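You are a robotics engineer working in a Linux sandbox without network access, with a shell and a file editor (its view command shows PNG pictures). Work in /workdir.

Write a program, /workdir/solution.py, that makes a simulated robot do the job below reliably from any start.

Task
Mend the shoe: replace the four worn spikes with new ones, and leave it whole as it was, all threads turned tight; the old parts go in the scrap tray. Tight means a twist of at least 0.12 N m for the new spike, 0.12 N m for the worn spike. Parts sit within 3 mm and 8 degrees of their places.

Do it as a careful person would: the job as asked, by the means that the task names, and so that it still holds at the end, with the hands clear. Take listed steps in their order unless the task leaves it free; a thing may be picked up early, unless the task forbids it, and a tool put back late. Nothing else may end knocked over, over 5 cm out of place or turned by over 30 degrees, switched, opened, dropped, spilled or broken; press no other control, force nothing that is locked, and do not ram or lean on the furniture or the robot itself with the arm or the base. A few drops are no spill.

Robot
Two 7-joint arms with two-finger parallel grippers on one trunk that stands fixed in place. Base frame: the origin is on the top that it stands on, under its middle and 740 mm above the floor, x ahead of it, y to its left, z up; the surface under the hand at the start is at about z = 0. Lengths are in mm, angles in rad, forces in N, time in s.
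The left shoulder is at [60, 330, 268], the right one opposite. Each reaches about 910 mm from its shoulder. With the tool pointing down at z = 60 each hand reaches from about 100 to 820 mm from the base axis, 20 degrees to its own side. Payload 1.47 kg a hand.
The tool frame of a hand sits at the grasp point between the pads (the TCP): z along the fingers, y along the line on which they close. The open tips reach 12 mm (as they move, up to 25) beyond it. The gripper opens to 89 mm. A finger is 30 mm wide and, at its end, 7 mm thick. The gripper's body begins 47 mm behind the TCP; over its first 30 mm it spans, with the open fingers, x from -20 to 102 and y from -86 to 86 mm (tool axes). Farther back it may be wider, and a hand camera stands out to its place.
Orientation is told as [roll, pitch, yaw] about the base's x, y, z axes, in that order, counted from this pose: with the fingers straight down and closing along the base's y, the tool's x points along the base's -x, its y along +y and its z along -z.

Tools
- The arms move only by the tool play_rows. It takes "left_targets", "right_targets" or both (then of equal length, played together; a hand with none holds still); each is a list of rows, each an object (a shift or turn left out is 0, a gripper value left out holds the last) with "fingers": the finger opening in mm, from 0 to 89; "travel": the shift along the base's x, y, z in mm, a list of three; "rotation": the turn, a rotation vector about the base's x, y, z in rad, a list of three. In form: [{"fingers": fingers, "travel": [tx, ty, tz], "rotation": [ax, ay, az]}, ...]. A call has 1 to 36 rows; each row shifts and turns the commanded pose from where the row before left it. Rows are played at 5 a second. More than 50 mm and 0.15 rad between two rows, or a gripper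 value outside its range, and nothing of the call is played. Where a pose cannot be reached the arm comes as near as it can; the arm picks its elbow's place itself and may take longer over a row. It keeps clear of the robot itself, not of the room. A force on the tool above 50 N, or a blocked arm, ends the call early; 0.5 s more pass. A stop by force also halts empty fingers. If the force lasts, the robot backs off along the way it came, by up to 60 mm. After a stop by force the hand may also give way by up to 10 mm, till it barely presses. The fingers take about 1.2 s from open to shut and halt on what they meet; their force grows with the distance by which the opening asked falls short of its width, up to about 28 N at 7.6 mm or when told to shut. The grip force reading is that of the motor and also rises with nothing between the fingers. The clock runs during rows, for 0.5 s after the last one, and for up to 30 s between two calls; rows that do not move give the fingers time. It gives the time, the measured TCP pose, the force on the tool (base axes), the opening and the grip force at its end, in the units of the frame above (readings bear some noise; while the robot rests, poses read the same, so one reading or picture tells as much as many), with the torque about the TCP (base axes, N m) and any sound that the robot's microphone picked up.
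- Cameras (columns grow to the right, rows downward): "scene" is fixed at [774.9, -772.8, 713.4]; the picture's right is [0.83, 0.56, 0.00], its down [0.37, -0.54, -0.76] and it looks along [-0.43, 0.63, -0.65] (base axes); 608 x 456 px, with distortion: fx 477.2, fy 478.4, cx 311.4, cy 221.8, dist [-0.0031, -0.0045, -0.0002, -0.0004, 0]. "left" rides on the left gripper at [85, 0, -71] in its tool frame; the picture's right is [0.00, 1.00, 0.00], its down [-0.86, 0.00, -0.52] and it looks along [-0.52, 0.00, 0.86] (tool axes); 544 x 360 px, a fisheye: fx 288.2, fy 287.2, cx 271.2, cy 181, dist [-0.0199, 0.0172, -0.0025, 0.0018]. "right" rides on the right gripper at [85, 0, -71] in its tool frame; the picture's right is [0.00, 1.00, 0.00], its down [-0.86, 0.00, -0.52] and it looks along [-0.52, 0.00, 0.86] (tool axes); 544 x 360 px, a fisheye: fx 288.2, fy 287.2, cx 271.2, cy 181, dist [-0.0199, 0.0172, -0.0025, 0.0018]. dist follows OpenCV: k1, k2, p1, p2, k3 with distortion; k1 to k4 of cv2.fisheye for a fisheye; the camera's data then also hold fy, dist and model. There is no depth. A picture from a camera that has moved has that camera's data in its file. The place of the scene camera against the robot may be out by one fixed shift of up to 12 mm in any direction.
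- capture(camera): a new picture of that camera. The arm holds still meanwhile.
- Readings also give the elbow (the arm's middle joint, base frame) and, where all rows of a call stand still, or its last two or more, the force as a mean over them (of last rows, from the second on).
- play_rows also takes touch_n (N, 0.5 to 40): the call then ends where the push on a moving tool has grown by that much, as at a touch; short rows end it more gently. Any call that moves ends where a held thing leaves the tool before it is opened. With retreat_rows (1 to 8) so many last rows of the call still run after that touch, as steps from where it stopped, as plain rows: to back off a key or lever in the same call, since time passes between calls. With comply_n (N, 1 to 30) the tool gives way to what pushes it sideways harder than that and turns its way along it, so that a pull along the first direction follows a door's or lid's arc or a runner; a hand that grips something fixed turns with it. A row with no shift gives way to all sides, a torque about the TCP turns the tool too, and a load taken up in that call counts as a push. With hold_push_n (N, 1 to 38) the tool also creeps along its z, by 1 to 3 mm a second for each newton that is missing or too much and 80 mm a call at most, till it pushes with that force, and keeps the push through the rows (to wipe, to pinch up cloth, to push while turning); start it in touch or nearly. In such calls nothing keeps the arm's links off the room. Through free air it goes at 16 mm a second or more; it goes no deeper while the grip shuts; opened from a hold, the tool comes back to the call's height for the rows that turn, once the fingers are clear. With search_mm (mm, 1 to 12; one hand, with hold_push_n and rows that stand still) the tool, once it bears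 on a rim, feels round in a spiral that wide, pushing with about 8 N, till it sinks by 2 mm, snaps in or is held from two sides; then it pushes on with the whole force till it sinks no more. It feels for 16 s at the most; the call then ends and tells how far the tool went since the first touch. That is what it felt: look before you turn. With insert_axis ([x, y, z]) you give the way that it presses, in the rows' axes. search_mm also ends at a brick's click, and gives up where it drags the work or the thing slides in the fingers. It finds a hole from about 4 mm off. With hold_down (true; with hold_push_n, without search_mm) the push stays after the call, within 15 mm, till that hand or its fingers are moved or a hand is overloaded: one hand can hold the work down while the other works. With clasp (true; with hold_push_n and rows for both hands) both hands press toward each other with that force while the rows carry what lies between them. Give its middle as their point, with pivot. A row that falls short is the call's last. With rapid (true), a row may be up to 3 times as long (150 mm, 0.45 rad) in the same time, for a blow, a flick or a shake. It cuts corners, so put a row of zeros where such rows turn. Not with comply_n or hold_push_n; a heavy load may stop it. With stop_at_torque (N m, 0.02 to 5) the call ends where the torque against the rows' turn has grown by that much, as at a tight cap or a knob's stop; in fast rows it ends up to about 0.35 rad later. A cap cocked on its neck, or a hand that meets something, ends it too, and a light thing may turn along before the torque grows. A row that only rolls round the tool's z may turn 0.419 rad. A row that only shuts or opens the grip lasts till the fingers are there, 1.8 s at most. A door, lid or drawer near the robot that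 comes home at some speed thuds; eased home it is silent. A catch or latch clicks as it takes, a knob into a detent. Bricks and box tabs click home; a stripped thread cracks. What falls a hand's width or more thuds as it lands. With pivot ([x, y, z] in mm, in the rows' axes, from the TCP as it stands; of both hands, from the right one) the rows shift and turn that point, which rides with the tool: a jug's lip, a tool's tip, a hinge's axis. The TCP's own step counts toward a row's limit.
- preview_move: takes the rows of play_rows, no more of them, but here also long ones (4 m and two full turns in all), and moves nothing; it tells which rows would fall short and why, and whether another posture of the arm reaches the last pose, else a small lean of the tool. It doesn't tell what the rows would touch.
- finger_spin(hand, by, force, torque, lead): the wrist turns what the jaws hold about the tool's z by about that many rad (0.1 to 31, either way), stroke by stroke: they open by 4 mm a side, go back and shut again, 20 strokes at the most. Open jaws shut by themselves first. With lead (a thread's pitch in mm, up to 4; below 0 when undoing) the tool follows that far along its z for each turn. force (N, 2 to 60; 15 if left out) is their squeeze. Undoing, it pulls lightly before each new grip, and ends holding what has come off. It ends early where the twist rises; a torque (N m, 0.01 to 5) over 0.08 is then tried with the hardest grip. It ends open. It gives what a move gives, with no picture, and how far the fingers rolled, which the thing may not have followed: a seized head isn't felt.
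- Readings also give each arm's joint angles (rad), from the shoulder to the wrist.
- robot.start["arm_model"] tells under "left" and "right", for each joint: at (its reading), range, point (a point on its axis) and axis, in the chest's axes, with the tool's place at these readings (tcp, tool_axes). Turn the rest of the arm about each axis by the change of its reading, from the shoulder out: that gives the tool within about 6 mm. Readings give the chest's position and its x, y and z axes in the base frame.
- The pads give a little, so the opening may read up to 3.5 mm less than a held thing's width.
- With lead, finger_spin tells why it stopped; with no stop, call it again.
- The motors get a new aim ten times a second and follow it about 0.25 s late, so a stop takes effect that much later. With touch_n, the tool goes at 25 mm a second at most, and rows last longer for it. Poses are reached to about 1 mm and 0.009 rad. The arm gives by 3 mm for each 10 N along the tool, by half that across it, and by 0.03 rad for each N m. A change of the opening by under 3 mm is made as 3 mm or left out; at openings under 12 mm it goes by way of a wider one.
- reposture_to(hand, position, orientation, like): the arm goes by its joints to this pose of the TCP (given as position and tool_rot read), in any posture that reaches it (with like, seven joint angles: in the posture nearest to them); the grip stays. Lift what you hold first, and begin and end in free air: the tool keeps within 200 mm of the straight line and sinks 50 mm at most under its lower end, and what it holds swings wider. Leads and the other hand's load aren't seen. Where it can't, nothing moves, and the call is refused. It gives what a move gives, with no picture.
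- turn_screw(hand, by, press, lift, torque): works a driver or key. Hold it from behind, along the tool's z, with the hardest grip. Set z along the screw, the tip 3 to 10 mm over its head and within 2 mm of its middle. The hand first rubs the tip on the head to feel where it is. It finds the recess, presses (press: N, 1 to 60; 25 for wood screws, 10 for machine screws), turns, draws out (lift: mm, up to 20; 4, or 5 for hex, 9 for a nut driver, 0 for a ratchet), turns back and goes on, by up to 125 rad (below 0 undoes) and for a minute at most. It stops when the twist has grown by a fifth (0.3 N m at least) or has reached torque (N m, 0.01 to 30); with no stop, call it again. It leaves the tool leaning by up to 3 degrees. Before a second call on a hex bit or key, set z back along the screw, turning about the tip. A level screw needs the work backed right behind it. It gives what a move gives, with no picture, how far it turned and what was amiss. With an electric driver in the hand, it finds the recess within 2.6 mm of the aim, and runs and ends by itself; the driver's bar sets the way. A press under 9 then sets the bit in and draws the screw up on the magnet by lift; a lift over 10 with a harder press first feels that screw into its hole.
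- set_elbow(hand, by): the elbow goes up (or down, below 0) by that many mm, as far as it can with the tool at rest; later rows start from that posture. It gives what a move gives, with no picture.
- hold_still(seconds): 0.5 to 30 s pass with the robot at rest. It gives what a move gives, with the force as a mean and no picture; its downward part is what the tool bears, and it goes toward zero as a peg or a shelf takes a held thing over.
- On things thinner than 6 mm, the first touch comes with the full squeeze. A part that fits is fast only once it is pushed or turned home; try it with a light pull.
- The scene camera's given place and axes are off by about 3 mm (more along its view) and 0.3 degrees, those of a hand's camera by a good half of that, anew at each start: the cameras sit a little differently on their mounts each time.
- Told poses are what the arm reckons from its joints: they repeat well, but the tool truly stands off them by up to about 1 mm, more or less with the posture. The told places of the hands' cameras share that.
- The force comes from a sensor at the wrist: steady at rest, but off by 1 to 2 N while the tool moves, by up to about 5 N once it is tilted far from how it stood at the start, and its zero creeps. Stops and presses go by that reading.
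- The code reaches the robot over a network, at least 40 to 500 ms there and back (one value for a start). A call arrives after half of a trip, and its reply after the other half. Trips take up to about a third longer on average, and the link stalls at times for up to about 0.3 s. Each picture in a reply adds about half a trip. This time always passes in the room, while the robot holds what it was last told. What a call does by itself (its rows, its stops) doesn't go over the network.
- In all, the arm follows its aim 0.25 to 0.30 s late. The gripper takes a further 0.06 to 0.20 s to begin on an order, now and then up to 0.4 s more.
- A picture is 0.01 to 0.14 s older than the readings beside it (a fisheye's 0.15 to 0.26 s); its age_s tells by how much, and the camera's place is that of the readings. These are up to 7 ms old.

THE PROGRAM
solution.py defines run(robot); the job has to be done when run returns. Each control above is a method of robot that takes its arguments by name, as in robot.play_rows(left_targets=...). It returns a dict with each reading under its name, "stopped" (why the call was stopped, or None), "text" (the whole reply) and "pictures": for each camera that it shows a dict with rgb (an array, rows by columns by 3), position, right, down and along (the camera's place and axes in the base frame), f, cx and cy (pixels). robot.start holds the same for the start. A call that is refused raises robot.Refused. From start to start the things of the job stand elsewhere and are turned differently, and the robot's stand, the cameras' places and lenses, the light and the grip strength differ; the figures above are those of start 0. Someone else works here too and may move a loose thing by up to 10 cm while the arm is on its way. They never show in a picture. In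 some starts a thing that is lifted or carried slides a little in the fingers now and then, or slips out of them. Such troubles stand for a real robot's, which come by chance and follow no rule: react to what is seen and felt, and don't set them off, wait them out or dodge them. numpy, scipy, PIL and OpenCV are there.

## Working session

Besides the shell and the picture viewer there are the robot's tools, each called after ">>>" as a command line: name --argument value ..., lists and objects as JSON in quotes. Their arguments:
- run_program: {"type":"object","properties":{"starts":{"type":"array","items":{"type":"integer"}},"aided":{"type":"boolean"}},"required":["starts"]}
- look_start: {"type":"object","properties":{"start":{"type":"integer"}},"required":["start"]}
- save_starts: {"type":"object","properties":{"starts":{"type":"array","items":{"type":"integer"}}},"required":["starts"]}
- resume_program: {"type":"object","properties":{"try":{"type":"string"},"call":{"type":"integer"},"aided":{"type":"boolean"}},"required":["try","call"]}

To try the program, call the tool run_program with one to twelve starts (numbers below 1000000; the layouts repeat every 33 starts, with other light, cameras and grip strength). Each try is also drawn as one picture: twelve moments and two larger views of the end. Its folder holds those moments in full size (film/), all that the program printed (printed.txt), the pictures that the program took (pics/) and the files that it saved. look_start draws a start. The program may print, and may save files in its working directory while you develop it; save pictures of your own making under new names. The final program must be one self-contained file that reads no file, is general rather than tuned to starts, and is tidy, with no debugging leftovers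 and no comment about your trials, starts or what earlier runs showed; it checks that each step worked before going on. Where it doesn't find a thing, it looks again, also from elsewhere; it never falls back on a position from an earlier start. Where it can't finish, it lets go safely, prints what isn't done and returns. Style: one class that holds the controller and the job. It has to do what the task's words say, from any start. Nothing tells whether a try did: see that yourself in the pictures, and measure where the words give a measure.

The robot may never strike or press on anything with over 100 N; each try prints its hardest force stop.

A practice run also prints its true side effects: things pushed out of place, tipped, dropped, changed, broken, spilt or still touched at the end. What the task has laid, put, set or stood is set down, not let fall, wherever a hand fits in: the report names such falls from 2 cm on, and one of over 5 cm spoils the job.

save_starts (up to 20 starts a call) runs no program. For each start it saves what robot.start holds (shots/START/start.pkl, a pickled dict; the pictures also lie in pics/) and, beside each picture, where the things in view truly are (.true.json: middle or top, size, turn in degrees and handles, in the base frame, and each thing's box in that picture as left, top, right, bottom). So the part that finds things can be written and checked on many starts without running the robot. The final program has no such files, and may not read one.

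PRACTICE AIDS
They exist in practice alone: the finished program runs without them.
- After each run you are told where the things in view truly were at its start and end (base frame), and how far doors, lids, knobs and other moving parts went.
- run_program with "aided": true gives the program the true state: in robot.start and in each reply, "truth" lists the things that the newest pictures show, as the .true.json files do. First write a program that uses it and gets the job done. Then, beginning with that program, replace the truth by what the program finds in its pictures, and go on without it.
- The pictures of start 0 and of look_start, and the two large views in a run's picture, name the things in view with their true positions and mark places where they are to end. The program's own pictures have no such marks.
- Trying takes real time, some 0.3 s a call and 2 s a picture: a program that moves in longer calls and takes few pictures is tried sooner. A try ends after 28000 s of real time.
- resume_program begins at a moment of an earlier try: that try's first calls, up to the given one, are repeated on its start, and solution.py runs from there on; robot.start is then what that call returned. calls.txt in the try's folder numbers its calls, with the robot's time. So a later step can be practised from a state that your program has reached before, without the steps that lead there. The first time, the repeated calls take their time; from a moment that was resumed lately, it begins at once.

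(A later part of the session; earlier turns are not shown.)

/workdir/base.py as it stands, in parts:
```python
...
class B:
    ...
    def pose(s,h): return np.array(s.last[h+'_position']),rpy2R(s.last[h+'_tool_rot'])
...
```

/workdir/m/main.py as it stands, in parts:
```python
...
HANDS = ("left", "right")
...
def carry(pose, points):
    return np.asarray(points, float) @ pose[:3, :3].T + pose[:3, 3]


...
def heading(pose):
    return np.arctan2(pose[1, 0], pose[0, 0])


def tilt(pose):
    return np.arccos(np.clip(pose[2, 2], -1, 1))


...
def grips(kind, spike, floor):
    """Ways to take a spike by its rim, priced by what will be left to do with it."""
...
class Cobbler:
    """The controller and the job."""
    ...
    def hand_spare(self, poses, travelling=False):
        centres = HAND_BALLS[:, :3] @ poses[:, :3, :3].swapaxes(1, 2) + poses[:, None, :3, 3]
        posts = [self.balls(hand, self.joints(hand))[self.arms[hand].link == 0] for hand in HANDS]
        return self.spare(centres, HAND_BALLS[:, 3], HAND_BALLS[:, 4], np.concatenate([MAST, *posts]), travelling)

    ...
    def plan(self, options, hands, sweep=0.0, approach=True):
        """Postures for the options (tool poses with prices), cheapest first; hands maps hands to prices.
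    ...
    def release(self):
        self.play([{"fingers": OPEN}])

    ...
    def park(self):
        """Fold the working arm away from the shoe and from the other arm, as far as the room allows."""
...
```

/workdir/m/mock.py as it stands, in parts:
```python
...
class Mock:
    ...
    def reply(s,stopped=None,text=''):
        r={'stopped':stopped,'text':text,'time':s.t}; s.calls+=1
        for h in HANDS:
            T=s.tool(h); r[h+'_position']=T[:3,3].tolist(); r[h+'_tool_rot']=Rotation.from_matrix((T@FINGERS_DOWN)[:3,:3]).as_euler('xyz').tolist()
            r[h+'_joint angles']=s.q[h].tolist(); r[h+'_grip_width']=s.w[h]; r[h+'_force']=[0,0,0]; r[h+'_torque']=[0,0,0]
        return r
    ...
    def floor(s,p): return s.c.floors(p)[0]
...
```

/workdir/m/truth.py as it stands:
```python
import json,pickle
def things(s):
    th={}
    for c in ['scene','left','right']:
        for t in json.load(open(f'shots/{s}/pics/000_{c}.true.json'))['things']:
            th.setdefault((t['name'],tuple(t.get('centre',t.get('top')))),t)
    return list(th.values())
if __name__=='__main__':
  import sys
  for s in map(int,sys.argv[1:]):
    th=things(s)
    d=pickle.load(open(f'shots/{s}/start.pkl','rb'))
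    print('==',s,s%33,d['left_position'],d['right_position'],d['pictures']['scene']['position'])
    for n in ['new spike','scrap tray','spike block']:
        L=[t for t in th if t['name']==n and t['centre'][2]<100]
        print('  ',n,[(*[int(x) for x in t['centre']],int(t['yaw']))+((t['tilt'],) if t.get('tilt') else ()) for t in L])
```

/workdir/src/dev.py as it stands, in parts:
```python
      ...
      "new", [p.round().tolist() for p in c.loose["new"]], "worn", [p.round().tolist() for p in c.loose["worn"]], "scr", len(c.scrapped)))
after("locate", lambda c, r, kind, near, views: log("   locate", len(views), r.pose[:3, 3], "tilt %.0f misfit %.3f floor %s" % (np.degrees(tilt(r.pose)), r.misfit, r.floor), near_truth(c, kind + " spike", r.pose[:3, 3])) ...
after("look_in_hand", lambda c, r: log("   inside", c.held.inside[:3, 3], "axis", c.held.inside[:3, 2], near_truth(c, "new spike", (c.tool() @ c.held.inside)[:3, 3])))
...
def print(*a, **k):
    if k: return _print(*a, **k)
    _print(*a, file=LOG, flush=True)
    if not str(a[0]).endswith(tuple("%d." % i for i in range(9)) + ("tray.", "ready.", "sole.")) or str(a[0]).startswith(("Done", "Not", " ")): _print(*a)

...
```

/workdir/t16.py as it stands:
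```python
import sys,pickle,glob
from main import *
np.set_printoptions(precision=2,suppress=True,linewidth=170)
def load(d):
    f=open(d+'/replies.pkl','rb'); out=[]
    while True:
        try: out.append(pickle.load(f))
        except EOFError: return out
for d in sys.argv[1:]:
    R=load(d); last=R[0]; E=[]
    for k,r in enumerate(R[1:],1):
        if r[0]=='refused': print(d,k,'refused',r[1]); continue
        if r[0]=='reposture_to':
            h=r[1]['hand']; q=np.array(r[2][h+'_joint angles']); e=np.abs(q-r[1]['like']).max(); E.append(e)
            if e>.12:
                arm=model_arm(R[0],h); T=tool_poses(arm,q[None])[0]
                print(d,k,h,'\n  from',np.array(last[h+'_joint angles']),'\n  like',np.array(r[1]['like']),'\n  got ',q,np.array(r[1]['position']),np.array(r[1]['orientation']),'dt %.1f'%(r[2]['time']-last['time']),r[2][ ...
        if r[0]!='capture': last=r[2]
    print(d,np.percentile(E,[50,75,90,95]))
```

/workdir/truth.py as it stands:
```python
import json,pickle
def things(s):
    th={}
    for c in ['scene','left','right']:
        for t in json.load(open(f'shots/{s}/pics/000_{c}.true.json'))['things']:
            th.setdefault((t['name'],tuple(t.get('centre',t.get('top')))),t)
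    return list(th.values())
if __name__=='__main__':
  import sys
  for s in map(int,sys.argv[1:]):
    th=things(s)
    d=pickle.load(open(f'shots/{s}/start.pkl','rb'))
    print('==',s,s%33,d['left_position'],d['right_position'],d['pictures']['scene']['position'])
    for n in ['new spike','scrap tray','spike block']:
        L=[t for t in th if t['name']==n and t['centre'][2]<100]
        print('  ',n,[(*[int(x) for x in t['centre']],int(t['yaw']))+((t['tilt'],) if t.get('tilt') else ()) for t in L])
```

```bash
cd /workdir; cat > t20.py <<'EOF'
import sys,time
from mock import *
for n in map(int,sys.argv[1:]):
    m=Mock(n); c=Cobbler(m); c.shoe=m.shoe; c.boxes=dict(m.box); c.readings=m.reply()
    c.loose['new']=[x.pose[:3,3] for x in m.spikes if x.socket is None]
    for c.hand in HANDS:
        c.release()
        try: c.park()
        except Exception as e: print('park',e)
    print('layout',n,'shoe',m.shoe[:2,3],np.degrees(heading(m.shoe)).round(),'tray',m.box['tray'][:2,3],'block',m.box['block'][:2,3],'shoulders',[c.arms[h].shoulder for h in HANDS])
    for x in m.spikes:
        if x.socket is not None: continue
        c.target=x.pose[:3,3]; f=m.floor(x.pose[:3,3])
        G=grips('new',x.pose,f); sp=c.hand_spare(np.array([g.pose for g in G]))
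        res=[]
        for h in HANDS:
            P=c.plan(G,{h:0}); res.append('%s %d %s'%(h,len(P),'' if not P else '%.1f'%P[0].price))
        print('  ',x.pose[:3,3],'shoeframe',carry(np.linalg.inv(m.shoe),x.pose[:3,3])[:2],'tilt %.0f'%np.degrees(tilt(x.pose)),'hand ok %d/%d best %.1f'%((sp>=0).sum(),len(sp),sp.max()),res)
EOF
OMP_NUM_THREADS=1 python t20.py 7 13 22 25 26 5 31 18 20
```

```text
layout 7 shoe [ 166. -156.] 135.0 tray [ 374. -408.] block [146. -38.] shoulders [array([ 59.83, 330.01, 268.1 ]), array([  59.97, -329.99,  268.1 ])]
   [ 400. -218.    7.] shoeframe [-209.3  -121.62] tilt 0 hand ok 123/384 best 19.2 ['left 213 3.1', 'right 220 1.5']
   [221.  -63.   10.9] shoeframe [  26.87 -104.65] tilt 51 hand ok 0/150 best -2.1 ['left 0 ', 'right 0 ']
   [ 310. -170.    7.] shoeframe [-111.72  -91.92] tilt 0 hand ok 40/384 best 18.7 ['left 180 5.6', 'right 168 4.1']
   [  74. -180.    7.] shoeframe [48.08 82.02] tilt 0 hand ok 77/384 best 19.2 ['left 92 3.2', 'right 17 4.9']
layout 13 shoe [243. 178.] -90.0 tray [224. 520.] block [314.  85.] shoulders [array([ 59.9, 329.9, 268. ]), array([  59.9, -330.1,  268. ])]
   [144.  78.   7.] shoeframe [100. -99.] tilt 0 hand ok 249/384 best 27.0 ['left 364 3.1', 'right 63 1.0']
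   [262. -73.   7.] shoeframe [251.  19.] tilt 0 hand ok 380/384 best 27.0 ['left 122 2.8', 'right 20 1.3']
   [123.   0.   7.] shoeframe [ 178. -120.] tilt 0 hand ok 97/384 best 19.2 ['left 167 4.6', 'right 56 2.9']
   [302. 161.   7.] shoeframe [17. 59.] tilt 0 hand ok 0/384 best -21.3 ['left 0 ', 'right 0 ']
layout 22 shoe [193. -72.] -90.0 tray [218. 247.] block [ 190. -205.] shoulders [array([ 60.1, 329.9, 268.2]), array([  60.1, -330.1,  268.2])]
   [118. -51.   7.] shoeframe [-21. -75.] tilt 0 hand ok 0/384 best -0.0 ['left 0 ', 'right 0 ']
   [  89. -163.    7.] shoeframe [  91. -104.] tilt 0 hand ok 264/384 best 27.0 ['left 34 3.2', 'right 15 2.7']
   [ 69. 122.   7.] shoeframe [-194. -124.] tilt 0 hand ok 74/384 best 19.2 ['left 26 4.5', 'right 83 1.8']
   [ 272.  -314.    10.9] shoeframe [242.  79.] tilt 51 hand ok 149/150 best 34.1 ['left 46 5.9', 'right 9 6.0']
layout 25 shoe [193.  28.] -90.0 tray [213. 368.] block [ 190. -105.] shoulders [array([ 60., 330., 268.]), array([  60., -330.,  268.])]
   [ 97. 168.   7.] shoeframe [-140.  -96.] tilt 0 hand ok 33/384 best 18.7 ['left 26 6.3', 'right 48 4.1']
   [ 218. -225.    7.] shoeframe [253.  25.] tilt 0 hand ok 359/384 best 27.0 ['left 176 2.3', 'right 7 3.0']
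   [305. -68.   7.] shoeframe [ 96. 112.] tilt 0 hand ok 335/384 best 27.0 ['left 177 2.4', 'right 108 1.3']
   [ 116. -193.    7.] shoeframe [221. -77.] tilt 0 hand ok 279/384 best 27.0 ['left 129 2.3', 'right 166 4.6']
layout 26 shoe [ 193. -172.] -90.0 tray [189. 154.] block [ 190. -305.] shoulders [array([ 59.9, 330.2, 267.9]), array([  59.9, -329.8,  267.9])]
   [  73. -184.    7.] shoeframe [  12. -120.] tilt 0 hand ok 137/384 best 21.8 ['left 97 3.1', 'right 51 4.8']
   [ 296. -250.    7.] shoeframe [ 78. 103.] tilt 0 hand ok 305/384 best 27.0 ['left 191 2.5', 'right 460 1.7']
   [ 275. -361.    7.] shoeframe [189.  82.] tilt 0 hand ok 321/384 best 27.0 ['left 111 3.2', 'right 208 2.1']
   [ 148. -209.    7.] shoeframe [ 37. -45.] tilt 0 hand ok 0/384 best -10.7 ['left 0 ', 'right 0 ']
layout 5 shoe [ 237. -156.] 135.0 tray [ 498. -377.] block [145. -60.] shoulders [array([ 60.03, 329.81, 268.  ]), array([  60.17, -330.19,  268.  ])]
   [ 121. -199.    7.] shoeframe [ 51.62 112.43] tilt 0 hand ok 183/384 best 24.7 ['left 84 2.7', 'right 23 4.6']
   [ 191. -287.    7.] shoeframe [-60.1  125.16] tilt 0 hand ok 85/384 best 14.3 ['left 50 3.0', 'right 5 5.6']
   [ 389. -154.    7.] shoeframe [-106.07 -108.89] tilt 0 hand ok 74/384 best 19.1 ['left 159 3.4', 'right 228 2.0']
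   [262. -18.   7.] shoeframe [  79.9  -115.26] tilt 0 hand ok 322/384 best 27.0 ['left 104 2.4', 'right 157 0.9']
layout 31 shoe [ 237. -156.] 135.0 tray [ 496. -362.] block [244. -18.] shoulders [array([ 59.93, 330.01, 268.3 ]), array([  60.07, -329.99,  268.3 ])]
   [  57. -144.    7.] shoeframe [135.76 118.79] tilt 0 hand ok 299/384 best 27.0 ['left 114 2.5', 'right 19 2.2']
   [74. 46.  7.] shoeframe [258.09 -27.58] tilt 0 hand ok 53/384 best 18.4 ['left 22 6.0', 'right 64 4.4']
   [ 352. -119.    7.] shoeframe [ -55.15 -107.48] tilt 0 hand ok 83/384 best 19.2 ['left 130 3.3', 'right 216 1.8']
   [150.  27.   7.] shoeframe [190.92 -67.88] tilt 0 hand ok 107/384 best 21.1 ['left 39 3.1', 'right 101 1.4']
layout 18 shoe [ 243. -422.] -90.0 tray [224. -80.] block [ 240. -555.] shoulders [array([ 60. , 330.1, 267.9]), array([  60. , -329.9,  267.9])]
   [ 362. -423.    7.] shoeframe [  1. 119.] tilt 0 hand ok 190/384 best 21.8 ['left 10 6.1', 'right 217 1.7']
   [ 340. -534.    7.] shoeframe [112.  97.] tilt 0 hand ok 339/384 best 27.0 ['left 0 ', 'right 193 1.1']
   [ 217. -637.    7.] shoeframe [215. -26.] tilt 0 hand ok 94/384 best 26.2 ['left 0 ', 'right 206 1.2']
   [ 307. -428.    7.] shoeframe [ 6. 64.] tilt 0 hand ok 16/384 best 17.4 ['left 0 ', 'right 132 4.5']
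layout 20 shoe [227. 166.] -135.0 tray [502. 446.] block [130.83  74.08] shoulders [array([ 59.87, 329.92, 268.  ]), array([  60.13, -330.08,  268.  ])]
   [230.  62.   7.] shoeframe [71.42 75.66] tilt 0 hand ok 77/384 best 19.2 ['left 149 3.4', 'right 90 1.2']
   [-38.  165.    7.5] shoeframe [ 188.09 -186.68] tilt 180 hand ok 375/432 best 30.0 ['left 72 12.4', 'right 4 10.9']
   [301. 134.   7.] shoeframe [-29.7   74.95] tilt 0 hand ok 31/384 best 18.4 ['left 122 6.1', 'right 114 4.2']
   [374. 223.   7.] shoeframe [-144.25   63.64] tilt 0 hand ok 14/384 best 11.0 ['left 95 7.1', 'right 66 5.0']
```

```bash
cd /workdir; ls shots/7 shots/7/pics; cat sheet.py; python sheet.py v/a.png 2 1.3 shots/7/pics/000_scene.png shots/13/pics/000_scene.png shots/22/pics/000_scene.png shots/26/pics/000_scene.png
```

```text
shots/7:
pics
start.pkl

shots/7/pics:
000_left.json
000_left.png
000_left.true.json
000_right.json
000_right.png
000_right.true.json
000_scene.json
000_scene.png
000_scene.true.json
import sys, cv2, numpy as np
def sheet(files, out, cols=3, scale=1.0):
    ims=[cv2.imread(f) for f in files]
    ims=[cv2.resize(i,None,fx=scale,fy=scale,interpolation=cv2.INTER_AREA if scale<1 else cv2.INTER_CUBIC) for i in ims]
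    h=max(i.shape[0] for i in ims); w=max(i.shape[1] for i in ims)
    rows=(len(ims)+cols-1)//cols
    S=np.zeros((rows*h,cols*w,3),np.uint8)
    for k,(i,f) in enumerate(zip(ims,files)):
        i=i.copy(); cv2.putText(i,f[-28:],(3,12),0,0.4,(0,255,255),1)
        S[k//cols*h:k//cols*h+i.shape[0],k%cols*w:k%cols*w+i.shape[1]]=i
    cv2.imwrite(out,S)
if __name__=='__main__':
    sheet(sys.argv[4:],sys.argv[1],int(sys.argv[2]),float(sys.argv[3]))
```

View /workdir/v/a.png

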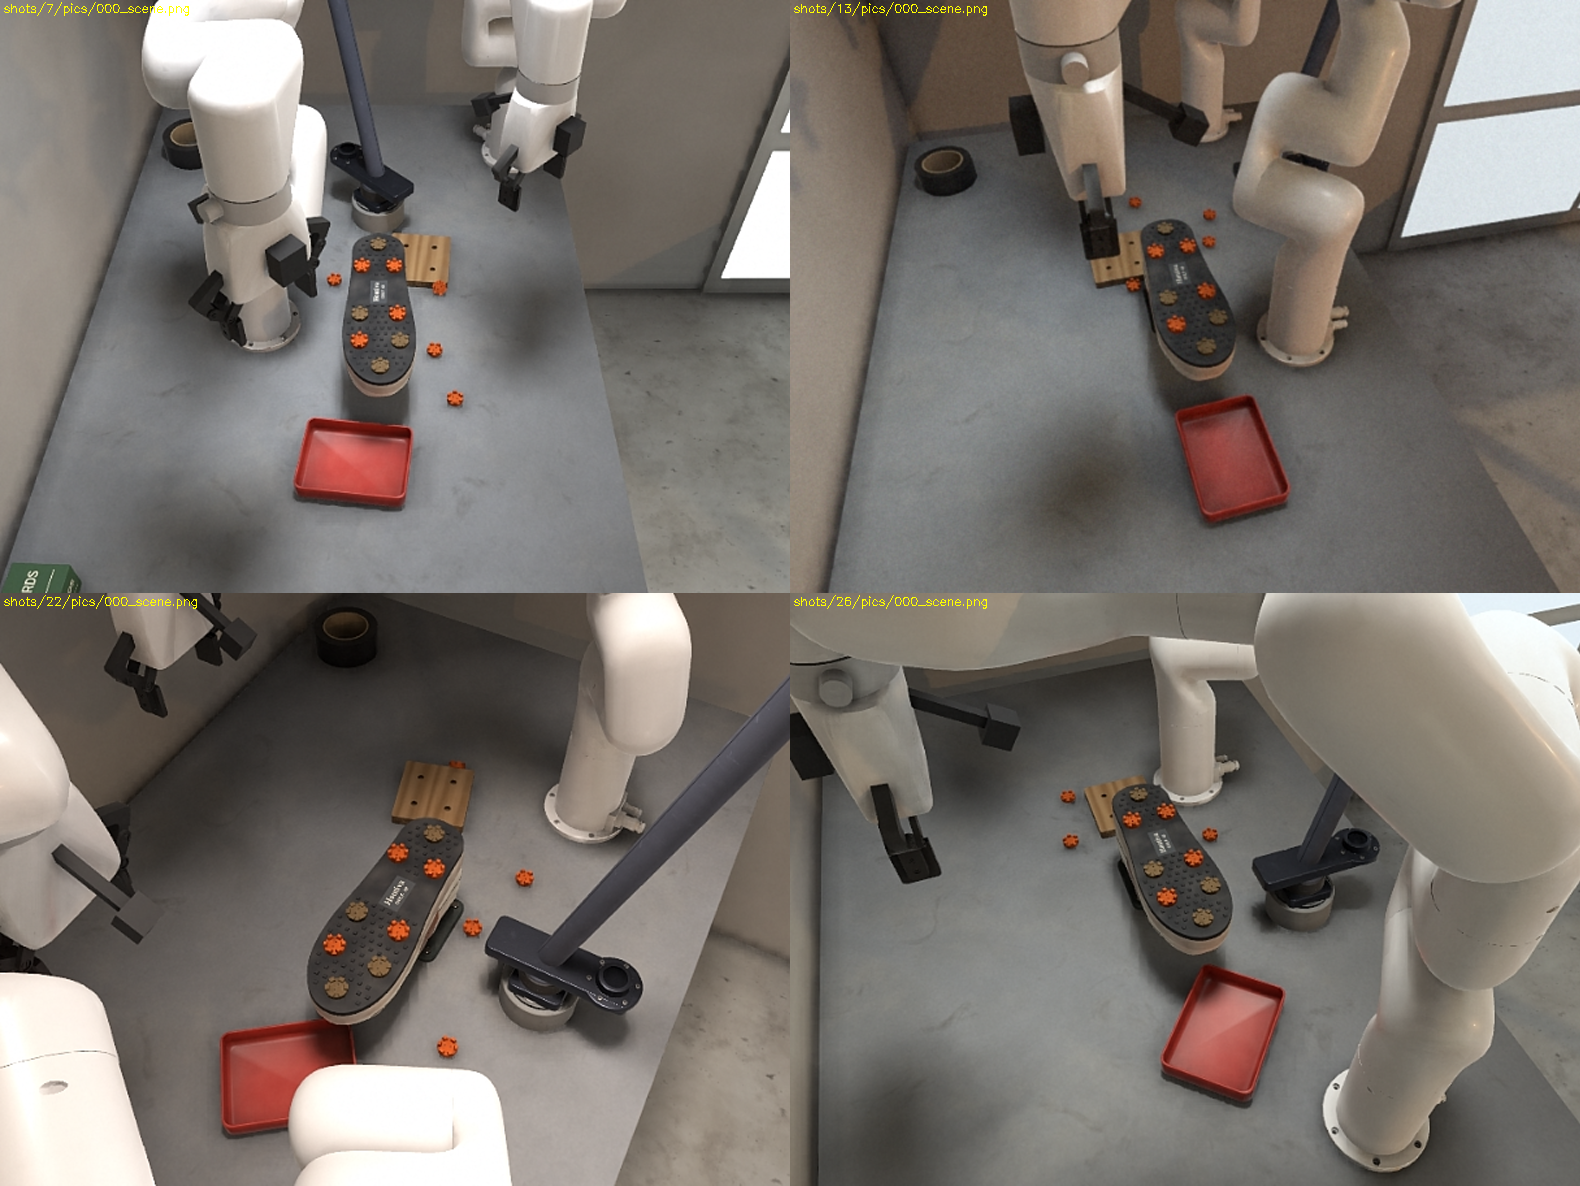

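```bash
cd /workdir; cat t18.py; ls runs; grep -n -i -E "force|stop" runs/007*/calls.txt | head -5; tail -3 runs/007*/calls.txt | cut -c1-400
```

```text
exec(open('t16.py').read().split('for d in')[0])
def null(arm,q):
    L=link_poses(arm,q[None]); T=(L[:,7]@arm.tool)[0]; ax=np.einsum('jab,jb->ja',L[0,:7,:3,:3],arm.axes); pt=np.einsum('jab,jb->ja',L[0,:7,:3,:3],arm.points)+L[0,:7,:3,3]
    J=np.c_[np.cross(ax,T[:3,3]-pt),200*ax].T; return np.linalg.svd(J)[2][-1],pt
D=[]
for d in sys.argv[1:]:
    R=load(d); last=R[0]; arms={h:model_arm(R[0],h) for h in HANDS}
    for k,r in enumerate(R[1:],1):
        if r[0]=='reposture_to':
            kw=r[1]; h=kw['hand']; like=np.array(kw['like']); arm=arms[h]; q=np.array(r[2][h+'_joint angles'])
            n,pt=null(arm,like); n2,pt2=null(arm,like+1e-3*n); de=(pt2[3]-pt[3])/1e-3
            if de[2]<0: n,de=-n,-de
            C=ball_centres(arm,np.array([q,like]))
            D.append(Record(h=h,like=like,q=q,n=n,de=de,e=pt[3]-arm.shoulder,d=n@(q-like),q0=np.array(last[h+'_joint angles']),move=distance(C[0],C[1]).max(),w=pt[5]-arm.shoulder,name=d[-8:]+' %d'%k,home=arm.at))
        if r[0] not in('capture','refused'): last=r[2]
y=np.array([x.d for x in D]); ok=np.abs(y)<.3; print(len(D),'rms',y[ok].std(),'moves',np.percentile([x.move for x in D],[50,75,90,95,98,100]))
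def fit(name,f):
    X=np.array([f(x) for x in D]); c=np.linalg.lstsq(X[ok],y[ok],rcond=None)[0]; print(name,'%.4f'%(X@c-y)[ok].std(),c); return X@c
fit('elbow',lambda x:x.de/100)
fit('rest',lambda x:np.r_[x.n,x.n*x.like])
fit('present',lambda x:[x.n@(x.q0-x.like)])
p=fit('both',lambda x:np.r_[x.de*(1,1 if x.h=='left' else -1,1)/100,x.n,x.n*x.like])
for x,pp in sorted(zip(D,p),key=lambda x:-x[0].move)[:40]: print(x.name,x.h[0],'%.2f %.2f move %.0f'%(x.d,pp,x.move),'de',x.de.round(),'e',x.e.round(),'w',x.w.round(),x.like)
pickle.dump(D,open('D.pkl','wb'))
004_start0
005_start0
006_start0
007_start0
008_start0
009_start0
010_start0
011_start0
012_start0
013_start0
014_start0
014_start1
014_start20
014_start22
38 56.8 s play_rows
39 57.0 s capture
40 59.0 s play_rows
```

```bash
cd /workdir; grep -n -B12 -A6 "FAILED" runs/014_start1/log.txt | cut -c1-330 | head -150
```

```text
3-   shoe [ 399.7  -265.39] -44.77 wnnnwwnw 7 tray None block [ 490.45 -358.44] new [[262.0, -278.0, 7.0], [433.0, -137.0, 7.0], [462.0, -447.0, 7.0], [555.0, -412.0, 7.0]] worn [] scr 0
4-   shoe [ 397.66 -269.91] -44.92 wnnnwwnw 12 tray None block [ 488.74 -367.04] new [[259.0, -284.0, 7.0], [459.0, -455.0, 7.0], [553.0, -421.0, 7.0], [433.0, -137.0, 7.0]] worn [] scr 0
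5-   shoe [ 396.85 -269.57] -44.95 wnnnwwnw 15 tray None block [ 488.74 -367.04] new [[257.0, -284.0, 7.0], [432.0, -142.0, 7.0], [460.0, -455.0, 7.0], [555.0, -420.0, 7.0]] worn [] scr 0
6-1 prepare>release l 1x{'fingers': 36.0}  t 2.3 p [384.0, -75.3, 385.2] r [0.0, 0.0, 0.0] F [0.0, -0.1, -0.1] Tz 0.0 w 36.0  
7-2 park>travel>swing l   t 4.5 p [-8.4, 71.7, 636.2] r [-0.112, -0.364, -0.733] F [0.2, 0.3, 0.1] Tz 0.01 w 36.0 q [1.3, -0.464, 0.387, 1.234, -0.059, 2.032, -2.255] 
8-3 park>travel>swing l   t 6.3 p [-223.4, 394.3, 532.1] r [0.368, -0.546, -1.841] F [-0.5, -0.2, 0.3] Tz 0.08 w 36.0 q [1.948, -0.583, 1.112, 1.33, -0.152, 2.218, -2.012] 
9-  That failed: the arm took another posture.
10-4 back_off>release l 1x{'fingers': 36.0}  t 7.1 p [-223.0, 393.0, 532.0] r [0.366, -0.545, -1.838] F [-0.6, 0.1, 0.2] Tz 0.07 w 36.0  
11-5 back_off>look>capture capture scene
12-   shoe [ 396.91 -269.39] -44.88 wnnnwwnw 21 tray None block [ 488.74 -367.04] new [[260.0, -282.0, 7.0], [430.0, -141.0, 7.0], [460.0, -450.0, 7.0], [553.0, -416.0, 7.0]] worn [] scr 0
13-6 back_off>look>capture capture left
14-   shoe [ 396.91 -269.39] -44.88 wnnnwwnw 21 tray (array([177.84, -60.54]), 2) block [ 488.74 -367.04] new [[263.0, -278.0, 7.0], [460.0, -450.0, 7.0], [553.0, -416.0, 7.0]] worn [] scr 0
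15:== FAILED
16-== getting ready
17-Getting ready.
18-7 prepare>release l 1x{'fingers': 36.0}  t 9.2 p [-223.0, 392.9, 532.0] r [0.366, -0.545, -1.838] F [-0.6, 0.3, 0.2] Tz 0.07 w 36.0  
19-8 park>travel>swing l   t 10.6 p [-236.0, 433.1, 530.6] r [0.276, -0.48, -1.883] F [-0.2, 0.1, 0.0] Tz 0.05 w 36.0 q [1.955, -0.565, 1.145, 1.26, -0.042, 2.204, -1.967] 
20-9 prepare>release r 1x{'fingers': 36.0}  t 12.6 p [367.6, -471.4, 349.6] r [-0.002, 0.0, 0.0] F [0.2, -0.1, -0.3] Tz 0.0 w 36.0  
21-10 park>travel>swing r   t 15.3 p [335.2, -718.0, 362.6] r [0.064, -0.07, -0.365] F [0.3, 0.3, -0.3] Tz 0.0 w 36.0 q [-1.473, -0.023, 0.464, 1.684, 0.105, 1.461, 2.487] 
--
78-55 go>travel>swing l   t 100.5 p [249.8, -289.5, 133.0] r [-0.002, -0.002, -2.615] F [0.0, 0.3, -0.5] Tz 0.01 w 36.0 q [1.377, 0.71, -0.154, 1.309, 0.113, 1.133, 1.738] 
79-56 look_at>look>capture capture left
80-   shoe [ 398.9  -268.54] -44.97 wnnnwwnw 44 tray (array([174.54, -64.02]), 3) block [ 488.74 -367.04] new [[261.0, -282.0, 7.0], [461.0, -453.0, 7.0], [556.0, -418.0, 7.0], [435.0, -143.0, 7.0]] worn [] scr 1
81-   locate 1 [ 261.18 -282.16    7.02] tilt 0 misfit 0.065 floor 0.0 truth [262.0, -281.0, 7.0] tilt 0 err [-0.82 -1.16  0.02]
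82-57 go>travel>swing l   t 104.1 p [216.6, -254.1, 158.1] r [-0.11, -0.103, 1.609] F [-0.2, 0.4, -0.2] Tz 0.0 w 36.0 q [1.243, 0.59, 0.152, 1.421, -0.223, 1.23, -0.08] 
83-58 go>travel>swing reposture_to REFUSED it found no way there; nothing moved
84-  That failed: it found no way there; nothing moved.
85-59 back_off>release l 1x{'fingers': 36.0}  t 105.0 p [216.6, -254.1, 158.2] r [-0.112, -0.103, 1.611] F [-0.2, 0.5, -0.2] Tz -0.01 w 36.0  
86-60 back_off>look>capture capture scene
87-   shoe [ 398.9  -268.48] -44.96 wnnnwwnw 49 tray (array([174.54, -64.02]), 3) block [ 488.74 -367.04] new [[260.0, -279.0, 7.0], [432.0, -140.0, 7.0], [462.0, -449.0, 7.0], [555.0, -414.0, 7.0]] worn [] scr 1
88-61 back_off>look>capture capture left
89-   shoe [ 398.9  -268.48] -44.96 wnnnwwnw 49 tray (array([174.54, -64.02]), 3) block [ 488.74 -367.04] new [[262.0, -282.0, 7.0], [432.0, -140.0, 7.0], [462.0, -449.0, 7.0], [555.0, -414.0, 7.0]] worn [] scr 1
90:== FAILED
91-== fetching a new spike for socket 1
92-Fetching a new spike for socket 1.
93-62 go>travel>swing l   t 109.2 p [371.9, -236.7, 263.9] r [-0.215, 0.208, 0.367] F [-0.4, -0.1, -0.1] Tz 0.02 w 36.0 q [0.764, 0.482, 0.302, 1.379, 0.112, 1.124, -1.772] 
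94-63 go>travel>swing l   t 110.2 p [480.0, -111.1, 120.3] r [-0.005, 0.354, 0.522] F [-0.2, 0.8, 0.3] Tz 0.04 w 36.0 q [0.559, 0.675, 0.187, 1.421, 0.237, 1.178, -2.012] 
95-64 look_at>look>capture capture left
96-   shoe [ 398.9  -268.48] -44.96 wnnnwwnw 49 tray (array([174.54, -64.02]), 3) block [ 488.74 -367.04] new [[460.0, -449.0, 7.0], [434.0, -142.0, 7.0], [262.0, -282.0, 7.0], [555.0, -414.0, 7.0]] worn [] scr 1
--
126-85 insert>start_thread>lifts_off l 2x{'travel': [0.0, 0.0, -3.9]}  t 150.4 p [403.4, -262.8, 164.1] r [0.014, 0.017, 1.044] F [-0.6, 0.3, -0.3] Tz 0.01 w 36.0  
127-86 insert>tighten>move l 1x{'travel': [0.0, 0.0, 5.0]}  t 151.2 p [403.3, -262.5, 169.6] r [0.014, 0.017, 1.044] F [-0.1, 0.0, 0.0] Tz -0.01 w 36.0  
128-87 tighten>roll_back>twist l 7x{'rotation': [0.0, 0.0, 0.3], 'travel': [0.0, 0.0, 0.14]}  t 153.3 p [403.7, -262.0, 169.7] r [0.019, 0.012, -3.136] F [0.0, 0.1, 0.2] Tz 0.01 w 36.0  
129-88 tighten>straddle>move l 1x{'travel': [-4.8, -6.48, 6.3], 'rotation': [0.02, 0.01, -0.01]}  t 154.1 p [398.6, -269.1, 176.2] r [0.002, 0.002, 3.134] F [-0.3, 0.2, -0.1] Tz 0.0 w 36.0  
130-89 tighten>straddle>feel_toward l 13x{'travel': [0.02, 0.05, -1.48]} {'touch_n': 3.0} t 155.5 p [398.7, -268.7, 174.8] r [0.002, 0.002, 3.134] F [0.0, 0.2, -0.2] Tz 0.0 w 36.0  ["stopped in row 4 (left hand): the force on the tool changed by as much as was asked; the commanded pose now lies on the row's line, as far along as
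131-  That failed: the fingers didn't come down on the sole.
132-90 back_off>release l 1x{'fingers': 36.0}  t 156.3 p [398.8, -268.6, 174.9] r [0.002, 0.002, 3.134] F [0.0, 0.4, -0.2] Tz 0.0 w 36.0  
133-91 back_off>withdraw l 2x{'travel': [-0.02, 0.02, 10.0]}  t 157.3 p [398.5, -268.9, 194.7] r [0.002, 0.002, 3.134] F [0.1, 0.2, -0.4] Tz 0.0 w 36.0  
134-92 back_off>look>capture capture scene
135-   shoe [ 398.9  -268.48] -44.96 nnnnwwnw 49 tray (array([174.54, -64.02]), 3) block [ 488.74 -367.04] new [[262.0, -280.0, 7.0], [462.0, -449.0, 7.0], [554.0, -414.0, 7.0], [386.0, -269.0, 146.0]] worn [] scr 1
136-93 back_off>look>capture capture left
137-   shoe [ 398.9  -268.48] -44.96 nnnnwwnw 49 tray (array([174.54, -64.02]), 3) block [ 488.74 -367.04] new [[462.0, -453.0, 7.0], [262.0, -280.0, 7.0], [554.0, -414.0, 7.0]] worn [] scr 1
138:== FAILED
139-== tightening the spike in socket 1
140-Tightening the spike in socket 1.
141-94 go>travel>swing l   t 159.8 p [398.8, -268.3, 225.7] r [0.0, 0.0, 2.881] F [-0.2, 0.4, -0.2] Tz 0.0 w 36.0 q [1.045, 0.951, 0.026, 0.62, -0.021, 1.571, 0.801] 
142-95 tighten>look>capture capture left
143-   shoe [ 398.88 -268.44] -44.94 nnnnwwnw 50 tray (array([174.54, -64.02]), 3) block [ 488.74 -367.04] new [[462.0, -453.0, 7.0], [262.0, -280.0, 7.0], [554.0, -414.0, 7.0]] worn [] scr 1
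144-96 tighten>straddle>move l 3x{'travel': [0.03, -0.05, -16.57]}  t 161.6 p [398.6, -268.5, 175.8] r [0.0, 0.0, 2.881] F [0.0, 0.7, 0.0] Tz 0.01 w 36.0  
--
339-   shoe [ 398.96 -268.6 ] -45.03 nnnnnwnw 62 tray (array([170.89, -66.27]), 3) block [ 490.97 -363.13] new [[555.0, -418.0, 7.0], [262.0, -280.0, 7.0]] worn [] scr 3
340-   locate 2 [ 556.08 -418.55    7.1 ] tilt 2 misfit 0.054 floor 0.0 truth [556.0, -417.0, 7.0] tilt 0 err [ 0.08 -1.55  0.1 ]
341-261 fetch>pick_up>move r 2x{'travel': [-0.16, -0.53, -19.95]}  t 440.9 p [555.5, -418.6, 49.1] r [0.0, -0.009, 2.363] F [0.0, -0.9, 0.0] Tz -0.01 w 35.6  
342-262 fetch>pick_up>feel_toward r 14x{'travel': [0.04, 0.0, -1.39]} {'touch_n': 5} t 444.4 p [556.0, -418.6, 30.1] r [0.005, 0.002, 2.358] F [0.2, -0.7, 0.3] Tz -0.01 w 35.6  
343-263 fetch>pick_up>shut r 1x{'fingers': 0}  t 445.8 p [555.9, -418.7, 29.9] r [0.005, 0.002, 2.358] F [-0.1, -0.5, 0.1] Tz 0.0 w 0.0  
344-  That failed: the fingers didn't close on a spike's rim.
345-264 back_off>release r 1x{'fingers': 36.0}  t 447.2 p [555.8, -418.7, 29.8] r [0.005, 0.002, 2.358] F [0.0, -0.7, 0.1] Tz 0.0 w 36.0  
346-265 back_off>withdraw r 4x{'travel': [0.03, 0.07, 15.0]}  t 448.7 p [556.0, -418.2, 89.8] r [0.004, 0.005, 2.356] F [0.0, -0.8, 0.1] Tz 0.0 w 36.0  
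347-266 back_off>look>capture capture scene
348-   shoe [ 398.89 -268.58] -45.03 nnnnnwnw 65 tray (array([170.89, -66.27]), 3) block [ 490.97 -363.13] new [[592.0, -500.0, 7.0], [556.0, -419.0, 7.0], [262.0, -280.0, 7.0]] worn [] scr 3
349-267 back_off>look>capture capture right
350-   shoe [ 398.89 -268.58] -45.03 nnnnnwnw 65 tray (array([170.89, -66.27]), 3) block [ 490.97 -363.13] new [[594.0, -506.0, 7.0], [262.0, -280.0, 7.0]] worn [] scr 3
351:== FAILED
352-== fetching a new spike for socket 6
353-Fetching a new spike for socket 6.
354-268 go>travel>swing r   t 451.1 p [588.1, -493.8, 133.3] r [-0.006, 0.002, 2.096] F [0.0, -0.5, 0.1] Tz -0.01 w 36.0 q [-1.038, 0.527, 0.857, 1.822, -0.464, 1.004, 1.051] 
355-269 look_at>look>capture capture right
356-   shoe [ 398.89 -268.58] -45.03 nnnnnwnw 65 tray (array([170.89, -66.27]), 3) block [ 490.97 -363.13] new [[595.0, -506.0, 7.0], [262.0, -280.0, 7.0]] worn [] scr 3
357-   locate 1 [ 595.15 -506.26    7.02] tilt 0 misfit 0.049 floor 0.0 truth [595.0, -505.0, 7.0] tilt 0 err [ 0.15 -1.26  0.02]
--
446-341 look_at>look>capture capture right
447-   shoe [ 398.89 -268.57] -45.04 nnnnnnnw 77 tray (array([171.63, -65.09]), 3) block [ 490.97 -363.13] new [[140.0, -56.0, 11.0], [261.0, -278.0, 7.0], [222.0, -159.0, 146.0]] worn [] scr 4
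448-   locate 1 [148.79 -56.99   7.48] tilt 9 misfit 0.853 floor 0.0 truth [232.0, -150.0, 141.0] tilt 0 err [ -83.21   93.01 -133.52]
449-342 go>travel>swing r   t 579.5 p [135.3, -56.6, 133.9] r [0.002, 0.001, 3.138] F [0.4, -0.9, 0.2] Tz 0.0 w 36.0 q [-1.038, 0.73, 2.323, 2.779, -0.616, 1.007, 1.794] 
450-343 look_at>look>capture capture right
451-   shoe [ 398.89 -268.57] -45.04 nnnnnnnw 77 tray (array([171.63, -65.09]), 3) block [ 490.97 -363.13] new [[261.0, -278.0, 7.0], [222.0, -159.0, 146.0]] worn [] scr 4
452-  That failed: the spike isn't where it was seen.
453-344 back_off>release r 1x{'fingers': 36.0}  t 580.8 p [135.4, -56.5, 134.0] r [0.0, 0.001, 3.14] F [0.4, -0.8, 0.1] Tz 0.0 w 36.0  
454-345 back_off>look>capture capture scene
455-   shoe [ 398.91 -268.56] -45.02 nnnnnnnw 82 tray (array([171.63, -65.09]), 3) block [ 490.97 -363.13] new [[262.0, -280.0, 7.0]] worn [] scr 4
456-346 back_off>look>capture capture right
457-   shoe [ 398.91 -268.56] -45.02 nnnnnnnw 82 tray (array([171.63, -65.09]), 3) block [ 490.97 -363.13] new [[262.0, -280.0, 7.0]] worn [] scr 4
458:== FAILED
459-== fetching a new spike for socket 8
460-Fetching a new spike for socket 8.
461-347 go>travel>swing r   t 584.5 p [249.9, -83.6, 263.6] r [-0.349, -0.205, 2.829] F [-0.2, -0.2, 1.0] Tz -0.01 w 36.0 q [-1.424, 1.157, 2.36, 2.646, -0.539, 1.157, 1.686] 
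462-348 go>travel>swing r   t 585.9 p [266.7, -283.1, 188.8] r [-0.009, -0.002, 2.616] F [0.1, -0.8, 0.0] Tz -0.01 w 36.0 q [-1.841, 1.452, 2.356, 2.805, -0.784, 1.684, 1.588] 
463-349 look_at>look>capture capture right
464-   shoe [ 398.98 -268.58] -45.01 nnnnnnnw 86 tray (array([171.63, -65.09]), 3) block [ 490.97 -363.13] new [[261.0, -282.0, 7.0]] worn [] scr 4
465-   locate 1 [ 261.89 -282.63    7.04] tilt 1 misfit 0.051 floor 0.0 truth [262.0, -281.0, 7.0] tilt 0 err [-0.11 -1.63  0.04]
466-350 park>travel>swing r   t 589.1 p [366.9, -523.3, 163.8] r [0.335, -0.593, 1.255] F [-0.3, -0.1, 1.3] Tz -0.03 w 36.0 q [-2.039, 0.937, 1.531, 2.042, -0.377, 1.536, 1.574] 
467-351 park>travel>swing r   t 591.0 p [38.9, -930.7, 338.2] r [-0.099, -0.305, -0.017] F [0.6, -0.8, -0.5] Tz 0.03 w 36.0 q [-2.182, 0.445, 0.637, 1.276, 0.047, 1.4, 1.562] 
468-352 go>travel>swing reposture_to REFUSED it found no way there; nothing moved
469-  That failed: it found no way there; nothing moved.
470-353 back_off>release l 1x{'fingers': 36.0}  t 594.8 p [-198.3, 407.6, 585.9] r [-0.59, -0.444, -0.435] F [0.1, 0.6, 0.7] Tz 0.0 w 36.0  
471-354 back_off>look>capture capture scene
472-   shoe [ 398.97 -268.58] -45.01 nnnnnnnw 92 tray (array([171.63, -65.09]), 3) block [ 490.97 -363.13] new [[262.0, -280.0, 7.0]] worn [] scr 4
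473-355 back_off>look>capture capture left
474-   shoe [ 398.97 -268.58] -45.01 nnnnnnnw 92 tray (array([171.63, -65.09]), 3) block [ 490.97 -363.13] new [] worn [] scr 4
475:== FAILED
476-== fetching a new spike for socket 8
477-Fetching a new spike for socket 8.
478-356 search>look>capture capture scene
479-   shoe [ 398.95 -268.56] -45.01 nnnnnnnw 98 tray (array([171.63, -65.09]), 3) block [ 490.97 -363.13] new [[262.0, -280.0, 7.0]] worn [] scr 4
480-357 go>travel>swing l   t 600.1 p [26.8, 99.2, 653.8] r [-0.429, 0.143, 0.396] F [-0.2, 0.7, 0.5] Tz 0.02 w 36.0 q [1.466, -0.597, 0.126, 1.339, 0.024, 1.946, -1.114] 
481-358 go>travel>swing l   t 602.3 p [262.3, -287.0, 190.0] r [0.002, 0.0, 1.572] F [0.5, 1.3, 0.2] Tz 0.01 w 36.0 q [1.232, 0.672, 0.031, 1.203, -0.017, 1.269, -0.307] 
--
537-   shoe [ 399.07 -268.5 ] -44.98 -nnnnnnn 112 tray (array([136.9 , -65.78]), 95) block [ 493.69 -365.72] new [[222.0, -86.0, 146.0]] worn [] scr 4
538-402 go>travel>swing l   t 683.9 p [428.1, -205.2, 268.6] r [0.499, 0.0, 2.622] F [-0.4, 1.0, 0.7] Tz 0.06 w 35.6 q [0.688, 0.487, 0.175, 1.381, 0.429, 1.152, 0.164] 
539-403 look_at>look>capture capture left
540-   shoe [ 399.03 -268.64] -45.03 nnnnnnnn 117 tray (array([136.9 , -65.78]), 95) block [ 493.69 -365.72] new [[222.0, -86.0, 146.0]] worn [] scr 4
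541-404 park>travel>swing l   t 696.2 p [455.5, 25.3, 624.5] r [0.957, 0.234, 3.122] F [-0.3, 0.9, 1.1] Tz 0.05 w 35.6 q [-0.07, -0.176, 0.302, 1.454, 0.942, 1.429, 0.169] 
542-405 park>travel>swing l   t 697.6 p [317.8, -2.4, 719.2] r [0.981, 0.562, -2.953] F [-0.1, 1.0, 0.4] Tz -0.02 w 35.6 q [-0.3, -0.679, 0.429, 1.569, 1.038, 1.337, 0.269] 
543-  That failed: the arm took another posture.
544-406 back_off>release l 1x{'fingers': 36.0}  t 698.4 p [317.9, -2.3, 719.6] r [0.982, 0.56, -2.955] F [-0.1, 1.0, 0.7] Tz -0.01 w 35.6  
545-407 back_off>look>capture capture scene
546-   shoe [ 399.01 -268.63] -45.03 nnnnnnnn 122 tray (array([136.9 , -65.78]), 95) block [ 490.27 -361.37] new [] worn [] scr 4
547-408 back_off>look>capture capture left
548-   shoe [ 399.05 -268.56] -44.99 nnnnnnnn 129 tray (array([136.9 , -65.78]), 95) block [ 491.67 -365.83] new [] worn [] scr 4
549:== FAILED
550-Done: 4 spikes replaced and tight, the worn ones are in the tray.
```

```bash
cd /workdir; cat t16.py | head -20; OMP_NUM_THREADS=1 python t18.py runs/013_start0 runs/014_start0 runs/014_start1 runs/014_start20 runs/014_start22 | cut -c1-200 | head -34
```

```text
import sys,pickle,glob
from main import *
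np.set_printoptions(precision=2,suppress=True,linewidth=170)
def load(d):
    f=open(d+'/replies.pkl','rb'); out=[]
    while True:
        try: out.append(pickle.load(f))
        except EOFError: return out
for d in sys.argv[1:]:
    R=load(d); last=R[0]; E=[]
    for k,r in enumerate(R[1:],1):
        if r[0]=='refused': print(d,k,'refused',r[1]); continue
        if r[0]=='reposture_to':
            h=r[1]['hand']; q=np.array(r[2][h+'_joint angles']); e=np.abs(q-r[1]['like']).max(); E.append(e)
            if e>.12:
                arm=model_arm(R[0],h); T=tool_poses(arm,q[None])[0]
                print(d,k,h,'\n  from',np.array(last[h+'_joint angles']),'\n  like',np.array(r[1]['like']),'\n  got ',q,np.array(r[1]['position']),np.array(r[1]['orientation']),'dt %.1f'%(r[2]['time']-last['time']),r[2]['stopped'],[l for l in r[2]['text'].split('\n') if not l.startswith(('left_','right_','chest','time'))])
        if r[0]!='capture': last=r[2]
    print(d,np.percentile(E,[50,75,90,95]))
244 rms 0.05721616264953404 moves [  3.59   8.23  12.51  17.26  79.98 208.4 ]
elbow 0.0563 [0.01 0.   0.02]
rest 0.0387 [ 0.03 -0.01  0.02 -0.29  0.04  0.18  0.03 -0.06 -0.06 -0.03  0.11 -0.13 -0.06 -0.04]
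present 0.0524 [0.08]
both 0.0381 [-0.   -0.01  0.06  0.01 -0.01  0.   -0.57  0.04  0.27  0.06 -0.07  0.05 -0.03  0.15 -0.16 -0.1  -0.04]
_start20 416 l 1.21 -0.05 move 208 de [ 89. 106.  76.] e [-228.  191.    0.] w [-350.   67.  305.] [ 0.79 -1.72  0.52  1.93  0.37  1.39  1.79]
_start20 322 l 1.05 0.03 move 197 de [ 84. 133.  90.] e [-261.   89.  111.] w [-247. -117.  395.] [ 0.43 -1.34  0.55  1.88  0.21  2.36 -0.26]
_start22 20 r 1.08 -0.01 move 148 de [113.  35.  18.] e [  30. -204.  214.] w [ -53. -105.  541.] [ 1.76 -0.94  0.19  1.5  -0.04  1.13 -2.36]
_start22 3 l 0.70 0.06 move 109 de [ 88. -31.  83.] e [-144.  152.  212.] w [-392.   69.  446.] [ 1.03 -0.85  1.07  1.2   0.    2.2  -2.49]
4_start1 405 l 0.79 0.10 move 107 de [-62. 104.  40.] e [-110. -154.  230.] w [  90. -148.  519.] [-0.84 -0.85  0.44  1.54  1.46  1.7   0.17]
_start22 11 r 0.43 0.08 move 76 de [90. 64. 99.] e [ -97. -189.  209.] w [-373. -119.  414.] [ 1.32 -0.87  1.07  1.4   0.    2.2  -2.4 ]
4_start1 3 l 0.40 0.05 move 67 de [ 58. -98.  85.] e [ -7. 193. 226.] w [-271.  237.  454.] [ 1.77 -0.79  1.01  1.34  0.    2.2  -2.23]
_start20 415 l 0.31 -0.02 move 54 de [ 67.  58. 146.] e [-254.  144.   59.] w [-346. -158.  213.] [ 0.67 -1.46  1.06  2.08  0.82  1.36  1.92]
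_start20 7 r 0.73 0.05 move 39 de [-2.  5.  0.] e [ 44.  16. 294.] w [331. 148. 446.] [ 1.02 -0.03 -0.59  1.37  0.    1.8  -2.33]
3_start0 3 l -0.14 -0.14 move 23 de [139.  -8.  17.] e [ -39. -167.  244.] w [-61.   6. 549.] [-1.39 -0.79 -0.16  1.51  0.22  2.14 -2.73]
4_start0 8 r 0.11 0.10 move 19 de [ 61. 107.  89.] e [ -42. -174.  238.] w [ 260. -353.  240.] [-2.1   0.63  1.57  1.79 -0.17  1.37  2.1 ]
_start20 353 l 0.09 0.04 move 18 de [ 72.  -7. 167.] e [-248.  120.  112.] w [-308. -226.  118.] [ 0.64 -1.21  1.38  2.22  1.17  1.5  -0.03]
_start20 387 l 0.10 0.05 move 17 de [ 96. -45. 141.] e [-221.   89.  179.] w [-297. -248.  113.] [ 0.6  -0.93  1.5   2.21  1.    1.26 -2.06]
4_start0 353 r 0.09 0.00 move 17 de [111.  54.  93.] e [ -82. -194.  211.] w [-326.  -89.  440.] [ 1.36 -0.89  0.89  1.49 -0.01  2.08  0.42]
_start20 373 l 0.09 0.04 move 17 de [ 73. -45. 159.] e [-238.  110.  141.] w [-304. -227.   69.] [ 0.64 -1.07  1.55  2.28  1.17  1.27 -1.32]
_start20 370 l 0.07 0.01 move 15 de [ 61. -52. 182.] e [-211.  173.  120.] w [-264. -165.   42.] [ 0.88 -1.16  1.5   2.54  1.59  0.89  1.92]
4_start0 139 r 0.10 0.08 move 15 de [-37.  19. 139.] e [ 251. -134.   86.] w [490. 122. 107.] [-0.68  1.28  1.61  1.71 -1.1   1.87 -2.6 ]
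4_start1 8 l 0.09 0.04 move 15 de [  22. -112.   69.] e [  7. 157. 253.] w [-252.  242.  475.] [ 1.92 -0.61  1.11  1.27  0.    2.2  -2.01]
4_start1 12 r 0.15 0.12 move 14 de [74. 13. 34.] e [ -91. -133.  250.] w [ -69. -474.  334.] [-2.47  0.47  1.12  1.31 -0.    1.36  2.45]
4_start0 149 r 0.10 0.08 move 13 de [-63.  52.  93.] e [254.  42. 149.] w [403. 349.  68.] [-0.02  0.96  1.13  1.59 -0.63  1.51  0.71]
_start20 326 l 0.07 0.06 move 13 de [107. -17. 171.] e [-120.  254.  100.] w [-191.  -90.  101.] [ 1.3  -1.31  1.1   2.82  0.74  1.47 -1.53]
_start20 351 l 0.07 0.03 move 13 de [ 44.  22. 168.] e [-277.   89.   61.] w [-323. -255.  112.] [ 0.49 -1.4   1.35  2.12  1.31  1.66  2.53]
4_start0 62 r 0.07 0.05 move 13 de [ 40.  58. 156.] e [-104. -252.  120.] w [ 233. -324.   52.] [-2.16  1.14  1.54  2.21 -0.89  1.15 -1.08]
4_start1 279 r 0.08 0.08 move 13 de [-22.  93. 108.] e [ 137. -186.  188.] w [447. -40. 112.] [-1.16  0.85  1.43  1.96 -0.62  1.01  0.71]
_start20 316 l 0.06 0.07 move 13 de [-136.   18.  143.] e [  53. -280.   85.] w [269. -58. 251.] [-1.62 -1.4   0.85  2.33  0.91  1.93  2.14]
4_start1 256 r 0.08 0.08 move 12 de [  6. 119.  85.] e [  86. -168.  230.] w [ 412. -112.  112.] [-1.37  0.63  1.34  2.05 -0.72  1.06  0.32]
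_start20 15 r 0.22 -0.00 move 12 de [ 3. -5.  0.] e [ 35.  22. 295.] w [240. 141. 554.] [ 0.36 -0.04  0.16  1.    0.12  2.25 -2.37]
3_start0 2 l 0.08 0.06 move 12 de [-19. 126.  11.] e [-146.  -44.  256.] w [ 50. -39. 547.] [-0.25 -0.71  0.13  1.52 -0.02  1.84 -2.49]
4_start0 6 r 0.22 0.10 move 12 de [1. 1. 0.] e [ 28. -47. 293.] w [ 212. -342.  342.] [-1.62  0.01  0.61  1.65  0.12  1.46  2.53]
```

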